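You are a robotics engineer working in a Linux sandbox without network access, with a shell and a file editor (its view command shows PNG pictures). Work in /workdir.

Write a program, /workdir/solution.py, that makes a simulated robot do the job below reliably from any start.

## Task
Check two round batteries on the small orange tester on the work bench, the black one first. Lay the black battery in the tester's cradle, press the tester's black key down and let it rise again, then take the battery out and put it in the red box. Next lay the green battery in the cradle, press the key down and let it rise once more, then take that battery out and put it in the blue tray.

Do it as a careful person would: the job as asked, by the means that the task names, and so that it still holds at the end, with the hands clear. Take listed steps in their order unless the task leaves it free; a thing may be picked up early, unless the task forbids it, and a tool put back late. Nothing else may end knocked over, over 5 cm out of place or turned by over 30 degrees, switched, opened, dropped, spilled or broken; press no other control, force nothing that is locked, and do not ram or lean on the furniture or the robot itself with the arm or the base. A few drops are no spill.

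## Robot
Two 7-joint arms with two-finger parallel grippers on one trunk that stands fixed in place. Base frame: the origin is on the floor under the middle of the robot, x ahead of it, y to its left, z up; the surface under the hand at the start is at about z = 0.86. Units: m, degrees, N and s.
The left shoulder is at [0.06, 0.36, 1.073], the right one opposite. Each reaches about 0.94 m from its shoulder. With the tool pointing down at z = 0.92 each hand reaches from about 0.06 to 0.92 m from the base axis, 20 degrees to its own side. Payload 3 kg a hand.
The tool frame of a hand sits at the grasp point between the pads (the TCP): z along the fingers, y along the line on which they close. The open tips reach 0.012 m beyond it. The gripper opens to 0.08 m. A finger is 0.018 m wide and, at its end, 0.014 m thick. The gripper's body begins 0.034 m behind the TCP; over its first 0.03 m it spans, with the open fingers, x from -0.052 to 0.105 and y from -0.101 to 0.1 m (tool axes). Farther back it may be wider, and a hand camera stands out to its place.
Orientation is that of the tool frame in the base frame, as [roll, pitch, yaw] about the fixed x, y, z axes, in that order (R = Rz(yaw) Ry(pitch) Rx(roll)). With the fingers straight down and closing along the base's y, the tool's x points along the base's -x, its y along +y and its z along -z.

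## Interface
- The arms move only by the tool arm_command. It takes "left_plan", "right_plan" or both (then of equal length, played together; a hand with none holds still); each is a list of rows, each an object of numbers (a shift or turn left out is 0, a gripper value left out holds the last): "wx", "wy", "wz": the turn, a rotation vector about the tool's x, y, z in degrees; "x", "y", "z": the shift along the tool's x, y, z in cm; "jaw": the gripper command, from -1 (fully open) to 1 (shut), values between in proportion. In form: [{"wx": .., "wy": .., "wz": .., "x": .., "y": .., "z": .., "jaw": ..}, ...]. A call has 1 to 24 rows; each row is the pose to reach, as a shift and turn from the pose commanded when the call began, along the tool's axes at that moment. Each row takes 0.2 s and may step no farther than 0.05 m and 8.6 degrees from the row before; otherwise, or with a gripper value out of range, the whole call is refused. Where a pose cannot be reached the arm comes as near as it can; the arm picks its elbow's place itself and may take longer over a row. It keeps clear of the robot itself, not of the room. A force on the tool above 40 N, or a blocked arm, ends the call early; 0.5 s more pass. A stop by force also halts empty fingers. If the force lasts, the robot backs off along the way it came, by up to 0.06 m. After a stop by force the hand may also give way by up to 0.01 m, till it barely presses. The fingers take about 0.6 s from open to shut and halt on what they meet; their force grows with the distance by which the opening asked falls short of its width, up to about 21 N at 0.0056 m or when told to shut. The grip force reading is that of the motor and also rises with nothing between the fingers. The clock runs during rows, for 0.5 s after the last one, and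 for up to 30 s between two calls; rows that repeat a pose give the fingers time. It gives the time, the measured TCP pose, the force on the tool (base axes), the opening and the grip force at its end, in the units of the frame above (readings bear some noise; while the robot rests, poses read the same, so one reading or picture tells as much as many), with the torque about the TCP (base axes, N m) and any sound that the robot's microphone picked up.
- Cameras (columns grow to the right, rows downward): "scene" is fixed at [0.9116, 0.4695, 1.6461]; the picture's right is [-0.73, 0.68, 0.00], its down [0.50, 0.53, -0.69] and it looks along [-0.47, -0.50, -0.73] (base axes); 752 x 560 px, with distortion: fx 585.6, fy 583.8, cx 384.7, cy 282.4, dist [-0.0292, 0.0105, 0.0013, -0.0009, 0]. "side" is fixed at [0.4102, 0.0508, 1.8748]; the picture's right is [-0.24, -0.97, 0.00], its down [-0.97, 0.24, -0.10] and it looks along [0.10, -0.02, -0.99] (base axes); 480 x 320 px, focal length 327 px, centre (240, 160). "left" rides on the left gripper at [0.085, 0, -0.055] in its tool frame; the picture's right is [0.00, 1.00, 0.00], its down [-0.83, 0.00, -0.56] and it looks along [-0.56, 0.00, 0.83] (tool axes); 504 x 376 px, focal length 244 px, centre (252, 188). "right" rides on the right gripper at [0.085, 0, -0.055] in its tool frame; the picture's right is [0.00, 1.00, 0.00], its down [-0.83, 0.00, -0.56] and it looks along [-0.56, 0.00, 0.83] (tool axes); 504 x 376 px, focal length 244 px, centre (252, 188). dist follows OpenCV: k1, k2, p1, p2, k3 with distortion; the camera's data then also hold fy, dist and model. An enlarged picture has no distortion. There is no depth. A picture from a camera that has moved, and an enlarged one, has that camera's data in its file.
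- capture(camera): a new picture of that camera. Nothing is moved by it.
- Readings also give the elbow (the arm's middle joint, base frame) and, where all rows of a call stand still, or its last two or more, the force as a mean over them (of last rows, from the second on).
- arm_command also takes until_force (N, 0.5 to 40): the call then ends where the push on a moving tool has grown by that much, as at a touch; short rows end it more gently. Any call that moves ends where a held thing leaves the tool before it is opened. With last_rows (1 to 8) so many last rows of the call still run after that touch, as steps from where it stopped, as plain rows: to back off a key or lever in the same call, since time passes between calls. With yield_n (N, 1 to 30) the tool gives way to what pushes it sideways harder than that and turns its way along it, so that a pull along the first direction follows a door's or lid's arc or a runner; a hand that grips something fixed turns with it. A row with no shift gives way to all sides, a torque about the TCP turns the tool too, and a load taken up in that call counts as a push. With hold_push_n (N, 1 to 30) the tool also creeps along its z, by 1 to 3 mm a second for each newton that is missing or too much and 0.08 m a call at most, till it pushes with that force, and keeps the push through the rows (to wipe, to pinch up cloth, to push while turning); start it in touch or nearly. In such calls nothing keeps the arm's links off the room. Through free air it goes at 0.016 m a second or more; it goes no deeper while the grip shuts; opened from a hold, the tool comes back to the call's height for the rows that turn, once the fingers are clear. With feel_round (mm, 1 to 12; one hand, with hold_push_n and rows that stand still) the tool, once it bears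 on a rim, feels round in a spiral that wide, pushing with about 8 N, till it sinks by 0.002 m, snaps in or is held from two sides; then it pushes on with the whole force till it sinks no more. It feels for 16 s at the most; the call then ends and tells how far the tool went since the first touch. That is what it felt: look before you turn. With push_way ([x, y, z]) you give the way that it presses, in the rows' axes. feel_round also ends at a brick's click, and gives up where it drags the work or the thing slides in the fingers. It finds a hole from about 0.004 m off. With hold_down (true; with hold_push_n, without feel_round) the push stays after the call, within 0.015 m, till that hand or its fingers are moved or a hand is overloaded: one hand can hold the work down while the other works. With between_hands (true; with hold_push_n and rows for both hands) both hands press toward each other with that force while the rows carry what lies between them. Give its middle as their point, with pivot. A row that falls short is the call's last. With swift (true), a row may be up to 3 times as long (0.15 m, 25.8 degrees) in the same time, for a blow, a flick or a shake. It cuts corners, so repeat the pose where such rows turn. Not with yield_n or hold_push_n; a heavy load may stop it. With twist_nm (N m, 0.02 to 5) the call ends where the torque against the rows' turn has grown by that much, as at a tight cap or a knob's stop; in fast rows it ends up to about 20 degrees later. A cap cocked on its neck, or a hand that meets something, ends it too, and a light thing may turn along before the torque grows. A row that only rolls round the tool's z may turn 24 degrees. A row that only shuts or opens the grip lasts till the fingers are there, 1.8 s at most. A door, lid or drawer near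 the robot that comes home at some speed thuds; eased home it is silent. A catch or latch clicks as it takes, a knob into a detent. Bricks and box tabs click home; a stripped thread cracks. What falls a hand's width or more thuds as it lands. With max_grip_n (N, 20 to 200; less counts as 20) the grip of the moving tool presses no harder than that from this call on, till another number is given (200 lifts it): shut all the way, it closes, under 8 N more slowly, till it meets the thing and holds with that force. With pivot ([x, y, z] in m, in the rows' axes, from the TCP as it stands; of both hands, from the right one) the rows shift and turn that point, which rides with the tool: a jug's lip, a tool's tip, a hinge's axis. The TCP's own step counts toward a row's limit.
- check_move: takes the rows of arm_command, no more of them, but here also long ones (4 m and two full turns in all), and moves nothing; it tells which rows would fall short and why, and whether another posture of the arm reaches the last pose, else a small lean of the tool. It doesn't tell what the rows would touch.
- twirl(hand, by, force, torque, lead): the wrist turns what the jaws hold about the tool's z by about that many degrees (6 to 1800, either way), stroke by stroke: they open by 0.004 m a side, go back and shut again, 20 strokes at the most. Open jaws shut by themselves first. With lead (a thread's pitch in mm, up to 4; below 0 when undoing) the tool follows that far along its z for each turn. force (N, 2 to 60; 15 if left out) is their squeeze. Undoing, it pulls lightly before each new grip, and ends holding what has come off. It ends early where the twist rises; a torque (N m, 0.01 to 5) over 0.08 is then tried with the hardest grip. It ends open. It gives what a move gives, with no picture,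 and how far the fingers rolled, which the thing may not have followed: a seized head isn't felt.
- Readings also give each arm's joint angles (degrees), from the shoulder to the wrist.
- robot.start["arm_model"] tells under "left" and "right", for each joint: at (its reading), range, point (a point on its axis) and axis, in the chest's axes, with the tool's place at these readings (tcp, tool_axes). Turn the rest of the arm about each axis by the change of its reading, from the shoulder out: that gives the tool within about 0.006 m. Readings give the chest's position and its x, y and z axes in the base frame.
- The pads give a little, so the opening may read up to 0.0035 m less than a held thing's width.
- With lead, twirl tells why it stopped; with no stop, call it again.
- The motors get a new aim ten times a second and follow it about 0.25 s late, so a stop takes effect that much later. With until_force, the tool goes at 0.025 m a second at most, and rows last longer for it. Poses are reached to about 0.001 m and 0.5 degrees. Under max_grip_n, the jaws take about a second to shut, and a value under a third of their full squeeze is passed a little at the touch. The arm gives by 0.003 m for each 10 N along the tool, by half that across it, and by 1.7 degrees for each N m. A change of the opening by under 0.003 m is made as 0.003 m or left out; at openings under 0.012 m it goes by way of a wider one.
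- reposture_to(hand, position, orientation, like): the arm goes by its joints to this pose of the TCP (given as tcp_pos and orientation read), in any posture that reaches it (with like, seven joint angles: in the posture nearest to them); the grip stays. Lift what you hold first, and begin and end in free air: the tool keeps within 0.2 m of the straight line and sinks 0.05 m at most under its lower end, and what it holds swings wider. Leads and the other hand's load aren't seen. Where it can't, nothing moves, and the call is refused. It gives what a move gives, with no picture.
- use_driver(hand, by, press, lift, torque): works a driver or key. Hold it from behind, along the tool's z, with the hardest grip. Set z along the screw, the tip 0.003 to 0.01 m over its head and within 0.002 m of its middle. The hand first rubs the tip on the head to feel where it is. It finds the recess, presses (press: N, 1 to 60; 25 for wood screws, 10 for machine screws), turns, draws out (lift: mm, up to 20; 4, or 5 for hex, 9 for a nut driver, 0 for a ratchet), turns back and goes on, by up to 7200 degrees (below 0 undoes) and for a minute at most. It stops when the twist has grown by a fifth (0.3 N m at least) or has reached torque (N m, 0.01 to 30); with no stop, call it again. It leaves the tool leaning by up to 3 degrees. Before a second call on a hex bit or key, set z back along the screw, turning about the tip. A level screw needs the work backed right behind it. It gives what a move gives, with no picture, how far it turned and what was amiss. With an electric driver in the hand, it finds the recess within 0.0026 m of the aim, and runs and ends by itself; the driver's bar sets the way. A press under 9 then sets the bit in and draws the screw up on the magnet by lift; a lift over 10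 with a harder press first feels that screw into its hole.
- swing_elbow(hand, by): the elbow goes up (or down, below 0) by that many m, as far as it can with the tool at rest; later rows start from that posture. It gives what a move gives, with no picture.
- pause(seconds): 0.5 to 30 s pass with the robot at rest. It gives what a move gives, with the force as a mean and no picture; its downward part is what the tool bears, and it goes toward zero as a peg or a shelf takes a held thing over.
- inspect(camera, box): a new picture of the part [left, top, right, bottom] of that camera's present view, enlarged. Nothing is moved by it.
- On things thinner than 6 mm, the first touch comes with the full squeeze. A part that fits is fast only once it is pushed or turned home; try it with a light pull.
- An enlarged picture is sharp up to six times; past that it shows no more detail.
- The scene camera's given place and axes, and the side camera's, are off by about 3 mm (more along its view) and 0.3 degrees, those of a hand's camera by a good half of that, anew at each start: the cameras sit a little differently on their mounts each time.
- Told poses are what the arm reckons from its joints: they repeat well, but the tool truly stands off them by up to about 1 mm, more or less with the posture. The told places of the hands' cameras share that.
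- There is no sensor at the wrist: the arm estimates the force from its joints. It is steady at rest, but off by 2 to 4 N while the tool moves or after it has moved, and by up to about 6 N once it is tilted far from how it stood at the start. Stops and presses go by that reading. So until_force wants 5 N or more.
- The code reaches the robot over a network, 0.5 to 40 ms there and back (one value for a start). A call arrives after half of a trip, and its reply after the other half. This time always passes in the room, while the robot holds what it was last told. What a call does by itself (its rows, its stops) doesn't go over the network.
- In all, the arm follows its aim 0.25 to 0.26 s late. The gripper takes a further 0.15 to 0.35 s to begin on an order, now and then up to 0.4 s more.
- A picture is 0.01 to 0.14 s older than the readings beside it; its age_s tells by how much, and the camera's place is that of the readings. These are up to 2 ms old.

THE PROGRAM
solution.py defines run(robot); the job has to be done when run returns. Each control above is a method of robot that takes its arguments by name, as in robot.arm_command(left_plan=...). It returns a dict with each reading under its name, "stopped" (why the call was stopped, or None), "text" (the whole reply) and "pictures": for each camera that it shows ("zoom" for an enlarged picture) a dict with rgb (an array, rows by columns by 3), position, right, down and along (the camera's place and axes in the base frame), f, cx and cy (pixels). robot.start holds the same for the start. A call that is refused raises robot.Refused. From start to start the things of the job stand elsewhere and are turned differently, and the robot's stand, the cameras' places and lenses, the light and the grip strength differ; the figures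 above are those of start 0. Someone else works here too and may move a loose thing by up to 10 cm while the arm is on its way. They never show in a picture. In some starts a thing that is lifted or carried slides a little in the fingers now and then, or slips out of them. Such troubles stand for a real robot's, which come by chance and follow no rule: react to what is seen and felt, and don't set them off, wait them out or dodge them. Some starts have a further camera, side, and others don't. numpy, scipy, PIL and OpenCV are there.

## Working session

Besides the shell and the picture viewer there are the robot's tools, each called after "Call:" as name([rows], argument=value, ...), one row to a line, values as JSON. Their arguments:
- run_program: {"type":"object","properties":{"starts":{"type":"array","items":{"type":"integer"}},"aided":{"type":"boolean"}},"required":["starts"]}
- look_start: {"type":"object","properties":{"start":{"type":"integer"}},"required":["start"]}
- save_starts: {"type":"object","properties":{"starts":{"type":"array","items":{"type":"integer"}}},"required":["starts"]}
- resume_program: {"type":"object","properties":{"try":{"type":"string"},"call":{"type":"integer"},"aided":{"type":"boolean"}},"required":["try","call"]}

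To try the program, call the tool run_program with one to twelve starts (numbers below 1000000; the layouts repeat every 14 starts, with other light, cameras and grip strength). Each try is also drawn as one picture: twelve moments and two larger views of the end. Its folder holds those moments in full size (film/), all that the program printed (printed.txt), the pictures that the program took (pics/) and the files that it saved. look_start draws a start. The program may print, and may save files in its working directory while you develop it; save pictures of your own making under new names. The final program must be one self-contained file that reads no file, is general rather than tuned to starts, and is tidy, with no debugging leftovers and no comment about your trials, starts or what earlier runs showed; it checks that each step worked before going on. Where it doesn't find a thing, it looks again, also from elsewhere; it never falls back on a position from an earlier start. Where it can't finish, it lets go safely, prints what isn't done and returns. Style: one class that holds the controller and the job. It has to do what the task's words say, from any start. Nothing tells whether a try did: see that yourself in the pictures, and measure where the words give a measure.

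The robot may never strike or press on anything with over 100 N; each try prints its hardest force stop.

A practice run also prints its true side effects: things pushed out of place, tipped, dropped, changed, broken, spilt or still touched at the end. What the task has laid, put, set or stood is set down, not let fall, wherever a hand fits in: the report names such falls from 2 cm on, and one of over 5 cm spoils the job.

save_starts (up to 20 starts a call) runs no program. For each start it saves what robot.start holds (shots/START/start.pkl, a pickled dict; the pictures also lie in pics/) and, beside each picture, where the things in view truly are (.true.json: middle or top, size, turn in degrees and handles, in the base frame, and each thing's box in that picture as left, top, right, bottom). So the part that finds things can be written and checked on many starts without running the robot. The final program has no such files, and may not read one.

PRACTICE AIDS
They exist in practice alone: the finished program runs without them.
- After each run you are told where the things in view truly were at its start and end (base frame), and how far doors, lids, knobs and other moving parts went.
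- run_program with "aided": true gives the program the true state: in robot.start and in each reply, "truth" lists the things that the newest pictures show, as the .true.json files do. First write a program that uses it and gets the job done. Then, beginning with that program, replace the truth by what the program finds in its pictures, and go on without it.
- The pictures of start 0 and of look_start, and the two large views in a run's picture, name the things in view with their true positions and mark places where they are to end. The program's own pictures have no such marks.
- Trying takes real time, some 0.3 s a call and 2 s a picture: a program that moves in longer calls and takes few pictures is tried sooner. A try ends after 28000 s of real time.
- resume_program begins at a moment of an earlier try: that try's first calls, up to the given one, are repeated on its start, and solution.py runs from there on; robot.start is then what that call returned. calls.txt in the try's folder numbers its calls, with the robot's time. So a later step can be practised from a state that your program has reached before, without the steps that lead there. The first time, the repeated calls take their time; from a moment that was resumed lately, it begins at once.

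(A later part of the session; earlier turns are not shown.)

```bash
cd /workdir && for i in 0 1 2 3 4 5 6; do echo "== $i"; grep -E "^plan|MOVED|setback|key |lifted|held |low " runs/010_start$i/dbg.txt | uniq | sed -E 's/pose \[[^]]*\]//; s/F \[[^]]*\]//' | cut -c1-170; done
```

```text
== 0
plan black tester -> tester left [0.586, 0.117, 0.872, -86.0, 0.0, 0.0] 0.022 0.1
   lifted black left  in hand mm [0.1 0.1 8.1] plan [0.  0.  7.3] yaw 0 tilt 0 gap 0.0125  t 50.0
   held black left  in hand mm [-0.7 -0.2  7.6] plan [0.  0.  7.3] yaw 0 tilt 0 gap 0.0125  t 53.9
   low black left  in hand mm [0.3 0.6 8.1] plan [-0.7 -0.2  7.6] yaw 0 tilt 0 gap 0.0125  t 56.9
   key 0.008 0.0029 [-2.9, -0.5, 8.9] click
plan black box -> box left [0.764, 0.059, 0.9, -8.0, 0.0, 0.0] 0.022 0.2
   lifted black left  in hand mm [-0.2  0.1 11.7] plan [ 0.  0. 11.] yaw 0 tilt 0 gap 0.0125  t 85.9
   held black left  in hand mm [-0.7  0.5 11.4] plan [ 0.  0. 11.] yaw 0 tilt 0 gap 0.0125  t 89.3
   low black left  in hand mm [-0.2 -0.  12. ] plan [-0.7  0.5 11.4] yaw 0 tilt 0 gap 0.0125  t 96.0
plan green tester -> tester left [0.433, 0.259, 0.872, 4.0, 0.0, 0.0] 0.022 0.3
   lifted green left  in hand mm [-0.   0.2  9.2] plan [0.  0.  7.3] yaw 0 tilt 0 gap 0.0125  t 121.2
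   held green left  in hand mm [ 0.3  0.3 11.8] plan [0.  0.  7.3] yaw 0 tilt 0 gap 0.0125  t 124.8
   low green left  in hand mm [-0.3  0.4 11.5] plan [ 0.3  0.3 11.8] yaw 0 tilt 0 gap 0.0125  t 127.8
   key 0.008 0.003 [-2.2, -0.1, 9.8] click
plan green tray -> tray left [0.767, 0.058, 0.901, -8.0, 4.0, 0.0] 0.022 0.6
   lifted green left  in hand mm [ 3.2  0.3 12.3] plan [ 3.   0.  11.4] yaw 0 tilt 0 gap 0.0125  t 165.1
   held green left  in hand mm [ 4.3 -0.4 14.5] plan [ 3.   0.  11.4] yaw 0 tilt 10 gap 0.0125  t 169.9
   low green left  in hand mm [ 3.5  0.2 15.5] plan [ 4.3 -0.4 14.5] yaw 0 tilt 12 gap 0.0121  t 173.1
== 1
plan black tester -> bench right [0.849, -0.013, 0.875, 46.0, 28.0, 0.0] 0.022 18.9
   lifted black right  in hand mm [7.7 0.5 7.1] plan [6.9 0.  7.8] yaw 180 tilt 0 gap 0.0123  t 54.1
   held black right  in hand mm [7.7 0.1 7.2] plan [6.9 0.  7.8] yaw -180 tilt 0 gap 0.0123  t 59.5
   low black right  in hand mm [ 7.7 -0.1  6.2] plan [7.7 0.1 7.2] yaw -180 tilt 0 gap 0.0123  t 62.4
plan black tester -> tester left [0.583, -0.061, 0.873, -15.0, 4.0, 0.0] 0.022 0.7
   lifted black left  in hand mm [ 3.8 -0.   7.6] plan [ 3.1 -0.   7.7] yaw 0 tilt 0 gap 0.0125  t 94.0
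   held black left  in hand mm [3.1 0.1 8.3] plan [ 3.1 -0.   7.7] yaw 0 tilt 0 gap 0.0125  t 96.5
   low black left  in hand mm [3.1 0.2 8.2] plan [3.1 0.1 8.3] yaw 0 tilt 0 gap 0.0125  t 99.4
   key 0.008 0.0031 [-1.8, 2.3, 10.4] click
plan black box -> box left [0.767, 0.008, 0.901, -8.0, 4.0, 0.0] 0.022 0.7
   lifted black left  in hand mm [ 4.  -0.  12.6] plan [ 3.   0.  11.4] yaw 0 tilt 0 gap 0.0122  t 131.6
   held black left  in hand mm [ 3.8  0.4 12.6] plan [ 3.   0.  11.4] yaw 0 tilt 0 gap 0.0122  t 135.6
   low black left  in hand mm [ 3.7  0.3 12.6] plan [ 3.8  0.4 12.6] yaw 0 tilt 0 gap 0.0122  t 139.9
plan green tester -> tester left [0.454, 0.024, 0.873, -162.0, 4.0, 0.0] 0.022 0.7
   lifted green left  in hand mm [3.1 0.3 7.7] plan [ 3.1 -0.   7.7] yaw 0 tilt 0 gap 0.0125  t 162.6
   held green left  in hand mm [2.4 0.4 8.2] plan [ 3.1 -0.   7.7] yaw 0 tilt 0 gap 0.0125  t 169.0
   low green left  in hand mm [ 2.4 -0.5  8. ] plan [2.4 0.4 8.2] yaw 0 tilt 0 gap 0.0125  t 171.9
   key 0.008 0.0032 [-2.0, 3.7, 10.2] click
plan green tray -> tray left [0.767, 0.007, 0.901, -8.0, 4.0, 0.0] 0.022 0.7
   lifted green left  in hand mm [ 3.5 -0.5 12.1] plan [ 3.   0.  11.4] yaw 0 tilt 0 gap 0.0122  t 203.6
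   held green left  in hand mm [ 3.3 -0.4 11.8] plan [ 3.   0.  11.4] yaw 0 tilt 0 gap 0.0122  t 208.4
   low green left  in hand mm [ 4.  -0.5 12.2] plan [ 3.3 -0.4 11.8] yaw 0 tilt 4 gap 0.0122  t 211.6
== 2
plan black tester -> tester right [0.557, 0.113, 0.872, 116.0, 0.0, 0.0] 0.022 0.1
   lifted black right  in hand mm [ 0.3 -0.3  7.1] plan [0.  0.  7.3] yaw 0 tilt 0 gap 0.0125  t 48.9
   held black right  in hand mm [-0.7 -0.5  8. ] plan [0.  0.  7.3] yaw 0 tilt 0 gap 0.0125  t 54.0
   low black right  in hand mm [-0.6  0.1  7.7] plan [-0.7 -0.5  8. ] yaw 0 tilt 0 gap 0.0125  t 56.9
   key 0.008 0.0032 [-1.5, -1.3, 10.0] click
plan black box -> box right [0.764, -0.041, 0.9, -8.0, 0.0, 0.0] 0.022 0.3
plan black box -> box right [0.765, -0.041, 0.9, -8.0, 0.0, 0.0] 0.022 0.3
   lifted black right  in hand mm [ 0.8  0.1 11.3] plan [ 0.  0. 11.] yaw 0 tilt 0 gap 0.0122  t 85.3
   held black right  in hand mm [ 1.  -0.4 11.5] plan [ 0.  0. 11.] yaw 0 tilt 0 gap 0.0122  t 88.7
   low black right  in hand mm [ 0.7 -0.6 11.9] plan [ 1.  -0.4 11.5] yaw 0 tilt 0 gap 0.0122  t 93.1
plan green tester -> tester right [0.457, 0.088, 0.872, 127.0, 0.0, 0.0] 0.022 0.1
   lifted green right  in hand mm [-0.5 -0.   7.5] plan [0.  0.  7.3] yaw 0 tilt 0 gap 0.0125  t 116.6
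   held green right  in hand mm [-1.3  0.   7.7] plan [0.  0.  7.3] yaw 0 tilt 0 gap 0.0125  t 121.9
   low green right  in hand mm [-0.5 -0.6  7.6] plan [-1.3  0.   7.7] yaw 0 tilt 0 gap 0.0125  t 125.9
   key 0.008 0.003 [-1.0, -2.1, 10.5] click
plan green tray -> tray right [0.765, -0.043, 0.9, -8.0, 0.0, 0.0] 0.022 0.3
   lifted green right  in hand mm [ 0.8  0.1 11.4] plan [ 0.  0. 11.] yaw 0 tilt 2 gap 0.0122  t 161.9
   held green right  in hand mm [ 0.6 -0.3 10.4] plan [ 0.  0. 11.] yaw 0 tilt 2 gap 0.0122  t 165.8
   low green right  in hand mm [ 0.6 -0.6 11. ] plan [ 0.6 -0.3 10.4] yaw 0 tilt 2 gap 0.0122  t 168.9
== 3
plan black tester -> tester right [0.561, -0.085, 0.873, 79.0, 4.0, 0.0] 0.022 0.4
   lifted black right  in hand mm [ 2.4 -0.9  7.9] plan [3.1 0.  7.7] yaw 0 tilt 0 gap 0.0125  t 50.1
   held black right  in hand mm [ 2.1 -0.5  7.5] plan [3.1 0.  7.7] yaw 0 tilt 2 gap 0.0125  t 54.0
   low black right  in hand mm [2.5 0.4 8.1] plan [ 2.1 -0.5  7.5] yaw 0 tilt 2 gap 0.0125  t 58.1
   key 0.008 0.0035 [-4.2, -2.2, 8.7] click
plan black box -> box left [0.767, 0.008, 0.901, -8.0, 4.0, 0.0] 0.022 0.7
   lifted black left  in hand mm [ 3.7  0.  12.6] plan [ 3.   0.  11.4] yaw 0 tilt 0 gap 0.0122  t 95.7
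   held black left  in hand mm [ 3.6  0.  12.8] plan [ 3.   0.  11.4] yaw 0 tilt 0 gap 0.0122  t 99.2
   low black left  in hand mm [ 3.6  0.3 12.8] plan [ 3.6  0.  12.8] yaw 0 tilt 0 gap 0.0122  t 103.6
plan green tester -> tester left [0.546, 0.099, 0.873, 37.0, 4.0, 0.0] 0.022 0.8
   lifted green left  in hand mm [3.  0.1 8.1] plan [3.1 0.  7.7] yaw 0 tilt 0 gap 0.0125  t 126.3
   held green left  in hand mm [ 3.  -0.1  9.3] plan [3.1 0.  7.7] yaw 0 tilt 1 gap 0.0125  t 129.1
   low green left  in hand mm [3.3 0.5 9. ] plan [ 3.  -0.1  9.3] yaw 0 tilt 1 gap 0.0125  t 134.2
   key 0.008 0.0031 [-1.5, 1.6, 8.7] click
plan green tray -> tray left [0.769, 0.008, 0.901, -8.0, 8.0, 0.0] 0.022 1.1
   lifted green left  in hand mm [ 5.6  0.1 11.9] plan [ 6.   0.  11.4] yaw 0 tilt 0 gap 0.0122  t 170.1
   held green left  in hand mm [ 6.3 -0.1 12. ] plan [ 6.   0.  11.4] yaw 0 tilt 4 gap 0.0122  t 172.6
   low green left  in hand mm [ 6.2 -0.3 11.3] plan [ 6.3 -0.1 12. ] yaw 0 tilt 0 gap 0.0122  t 175.8
== 4
plan black tester -> tester left [0.487, -0.076, 0.873, 153.0, 4.0, 0.0] 0.022 0.9
   lifted black left  in hand mm [2.2 0.5 7.5] plan [3.1 0.  7.7] yaw 0 tilt 0 gap 0.0126  t 52.0
   held black left  in hand mm [2.3 0.1 8.1] plan [3.1 0.  7.7] yaw 0 tilt 0 gap 0.0126  t 60.1
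   low black left  in hand mm [ 2.1 -0.3  8.1] plan [2.3 0.1 8.1] yaw 0 tilt 0 gap 0.0126  t 63.1
   key 0.008 0.0029 [-2.7, 0.0, 11.2] click
plan black box -> box right [0.769, 0.007, 0.901, -8.0, 8.0, 0.0] 0.022 1.1
   lifted black right  in hand mm [ 6.2 -0.4 12. ] plan [ 6.   0.  11.4] yaw 0 tilt 1 gap 0.0124  t 102.3
   held black right  in hand mm [ 6.6 -0.4 11.9] plan [ 6.   0.  11.4] yaw 0 tilt 1 gap 0.0124  t 105.9
   low black right  in hand mm [ 6.6 -0.4 12.6] plan [ 6.6 -0.4 11.9] yaw 0 tilt 1 gap 0.0124  t 110.4
plan green tester -> tester left [0.402, 0.071, 0.873, 120.0, 4.0, 0.0] 0.022 1.0
   lifted green left  in hand mm [3.1 0.1 7.9] plan [3.1 0.  7.7] yaw 0 tilt 0 gap 0.0126  t 141.9
   held green left  in hand mm [3.3 0.6 8. ] plan [3.1 0.  7.7] yaw 0 tilt 0 gap 0.0126  t 150.7
   low green left  in hand mm [3.2 0.4 8.3] plan [3.3 0.6 8. ] yaw 0 tilt 0 gap 0.0126  t 153.8
   key 0.008 0.0031 [-3.3, -0.5, 11.9] click
plan green tray -> tray left [0.768, 0.008, 0.901, -8.0, 4.0, 0.0] 0.022 0.7
   lifted green left  in hand mm [ 3.3  0.5 12.2] plan [ 3.   0.  11.4] yaw 0 tilt 0 gap 0.0124  t 187.5
   held green left  in hand mm [ 3.7 -0.5 11.7] plan [ 3.   0.  11.4] yaw 0 tilt 4 gap 0.0124  t 192.5
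   low green left  in hand mm [ 3.6 -0.2 11.5] plan [ 3.7 -0.5 11.7] yaw 0 tilt 8 gap 0.0124  t 195.8
== 5
plan black tester -> tester right [0.689, -0.133, 0.873, 1.0, -8.0, 0.0] 0.022 1.1
   lifted black right  in hand mm [-6.   0.5  8.7] plan [-6.3  0.   7.6] yaw -180 tilt 0 gap 0.0123  t 55.4
   held black right  in hand mm [-6.6 -0.4  8.6] plan [-6.3  0.   7.6] yaw -180 tilt 0 gap 0.0123  t 62.5
   low black right  in hand mm [-6.4 -0.5  8.5] plan [-6.6 -0.4  8.6] yaw -180 tilt 0 gap 0.0123  t 65.4
   key 0.008 0.0025 [-3.7, -1.8, 10.4] click
plan black box -> box left [0.768, 0.008, 0.901, -8.0, 4.0, 0.0] 0.022 0.7
   lifted black left  in hand mm [ 2.8  0.6 10.9] plan [ 3.   0.  11.4] yaw 0 tilt 0 gap 0.012  t 108.2
   held black left  in hand mm [ 3.8 -0.1 11.8] plan [ 3.   0.  11.4] yaw 0 tilt 0 gap 0.012  t 112.2
   low black left  in hand mm [ 4.   0.  11.6] plan [ 3.8 -0.1 11.8] yaw 0 tilt 0 gap 0.012  t 116.5
plan green tester -> tester left [0.446, 0.125, 0.873, 55.0, 4.0, 0.0] 0.022 0.9
   lifted green left  in hand mm [2.9 0.8 7.6] plan [ 3.1 -0.   7.7] yaw 0 tilt 0 gap 0.0123  t 141.8
   held green left  in hand mm [3.5 0.3 6.9] plan [ 3.1 -0.   7.7] yaw 0 tilt 0 gap 0.0123  t 145.1
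   low green left  in hand mm [3.1 0.4 7.1] plan [3.5 0.3 6.9] yaw 0 tilt 0 gap 0.0123  t 148.0
   key 0.008 0.004 [-1.3, 0.5, 6.5] click
plan green tray -> tray left [0.766, 0.008, 0.901, -8.0, 4.0, 0.0] 0.022 0.7
   lifted green left  in hand mm [ 2.5  0.8 11.5] plan [ 3.   0.  11.4] yaw 0 tilt 0 gap 0.012  t 181.4
   held green left  in hand mm [ 2.9 -0.3 12. ] plan [ 3.   0.  11.4] yaw 0 tilt 4 gap 0.012  t 186.2
   held green left  in hand mm [ 3.2  1.1 12. ] plan [ 2.9 -0.3 12. ] yaw 0 tilt 4 gap 0.012  t 190.0
   low green left  in hand mm [ 3.4  0.3 11.5] plan [ 3.2  1.1 12. ] yaw 0 tilt 4 gap 0.012  t 193.6
== 6
plan black tester -> tester left [0.479, -0.054, 0.874, -129.0, 12.0, 0.0] 0.022 1.4
   lifted black left  in hand mm [ 6.2 -0.1  7.7] plan [ 6.4 -0.   7.7] yaw 0 tilt 0 gap 0.0124  t 48.9
   held black left  in hand mm [ 6.7 -0.3  8.2] plan [ 6.4 -0.   7.7] yaw 0 tilt 0 gap 0.0124  t 53.8
   low black left  in hand mm [6.8 0.6 8. ] plan [ 6.7 -0.3  8.2] yaw 0 tilt 0 gap 0.0124  t 56.7
   key 0.008 0.0031 [-2.7, -0.7, 9.0] click
plan black box -> box left [0.818, 0.057, 0.902, -8.0, 12.0, 0.0] 0.022 1.4
   lifted black left  in hand mm [ 5.9 -0.2 11.7] plan [ 6.   0.  11.6] yaw 0 tilt 0 gap 0.012  t 86.5
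   held black left  in hand mm [ 5.8  0.4 12.1] plan [ 6.   0.  11.6] yaw 0 tilt 4 gap 0.012  t 88.8
   low black left  in hand mm [ 6.   0.2 11.9] plan [ 5.8  0.4 12.1] yaw 0 tilt 4 gap 0.012  t 92.9
plan green tester -> tester left [0.435, 0.063, 0.874, -23.0, 12.0, 0.0] 0.022 1.4
   lifted green left  in hand mm [ 6.  -0.3  7.8] plan [ 6.4 -0.   7.7] yaw 0 tilt 0 gap 0.0124  t 116.1
   held green left  in hand mm [ 6.4 -0.1  7.7] plan [ 6.4 -0.   7.7] yaw -1 tilt 0 gap 0.0124  t 119.7
   low green left  in hand mm [ 6.5 -0.1  7.8] plan [ 6.4 -0.1  7.7] yaw 0 tilt 0 gap 0.0124  t 122.5
   key 0.008 0.0032 [-1.1, 1.2, 8.8] click
plan green tray -> tray left [0.817, 0.055, 0.902, -8.0, 16.0, 0.0] 0.022 1.8
   lifted green left  in hand mm [ 7.1 -0.1 12.3] plan [ 6.   0.  11.8] yaw 0 tilt 0 gap 0.012  t 152.5
   held green left  in hand mm [ 6.6  0.5 12.4] plan [ 6.   0.  11.8] yaw 0 tilt 0 gap 0.012  t 155.0
   low green left  in hand mm [ 7.  -0.2 12.6] plan [ 6.6  0.5 12.4] yaw 0 tilt 0 gap 0.012  t 158.1
```

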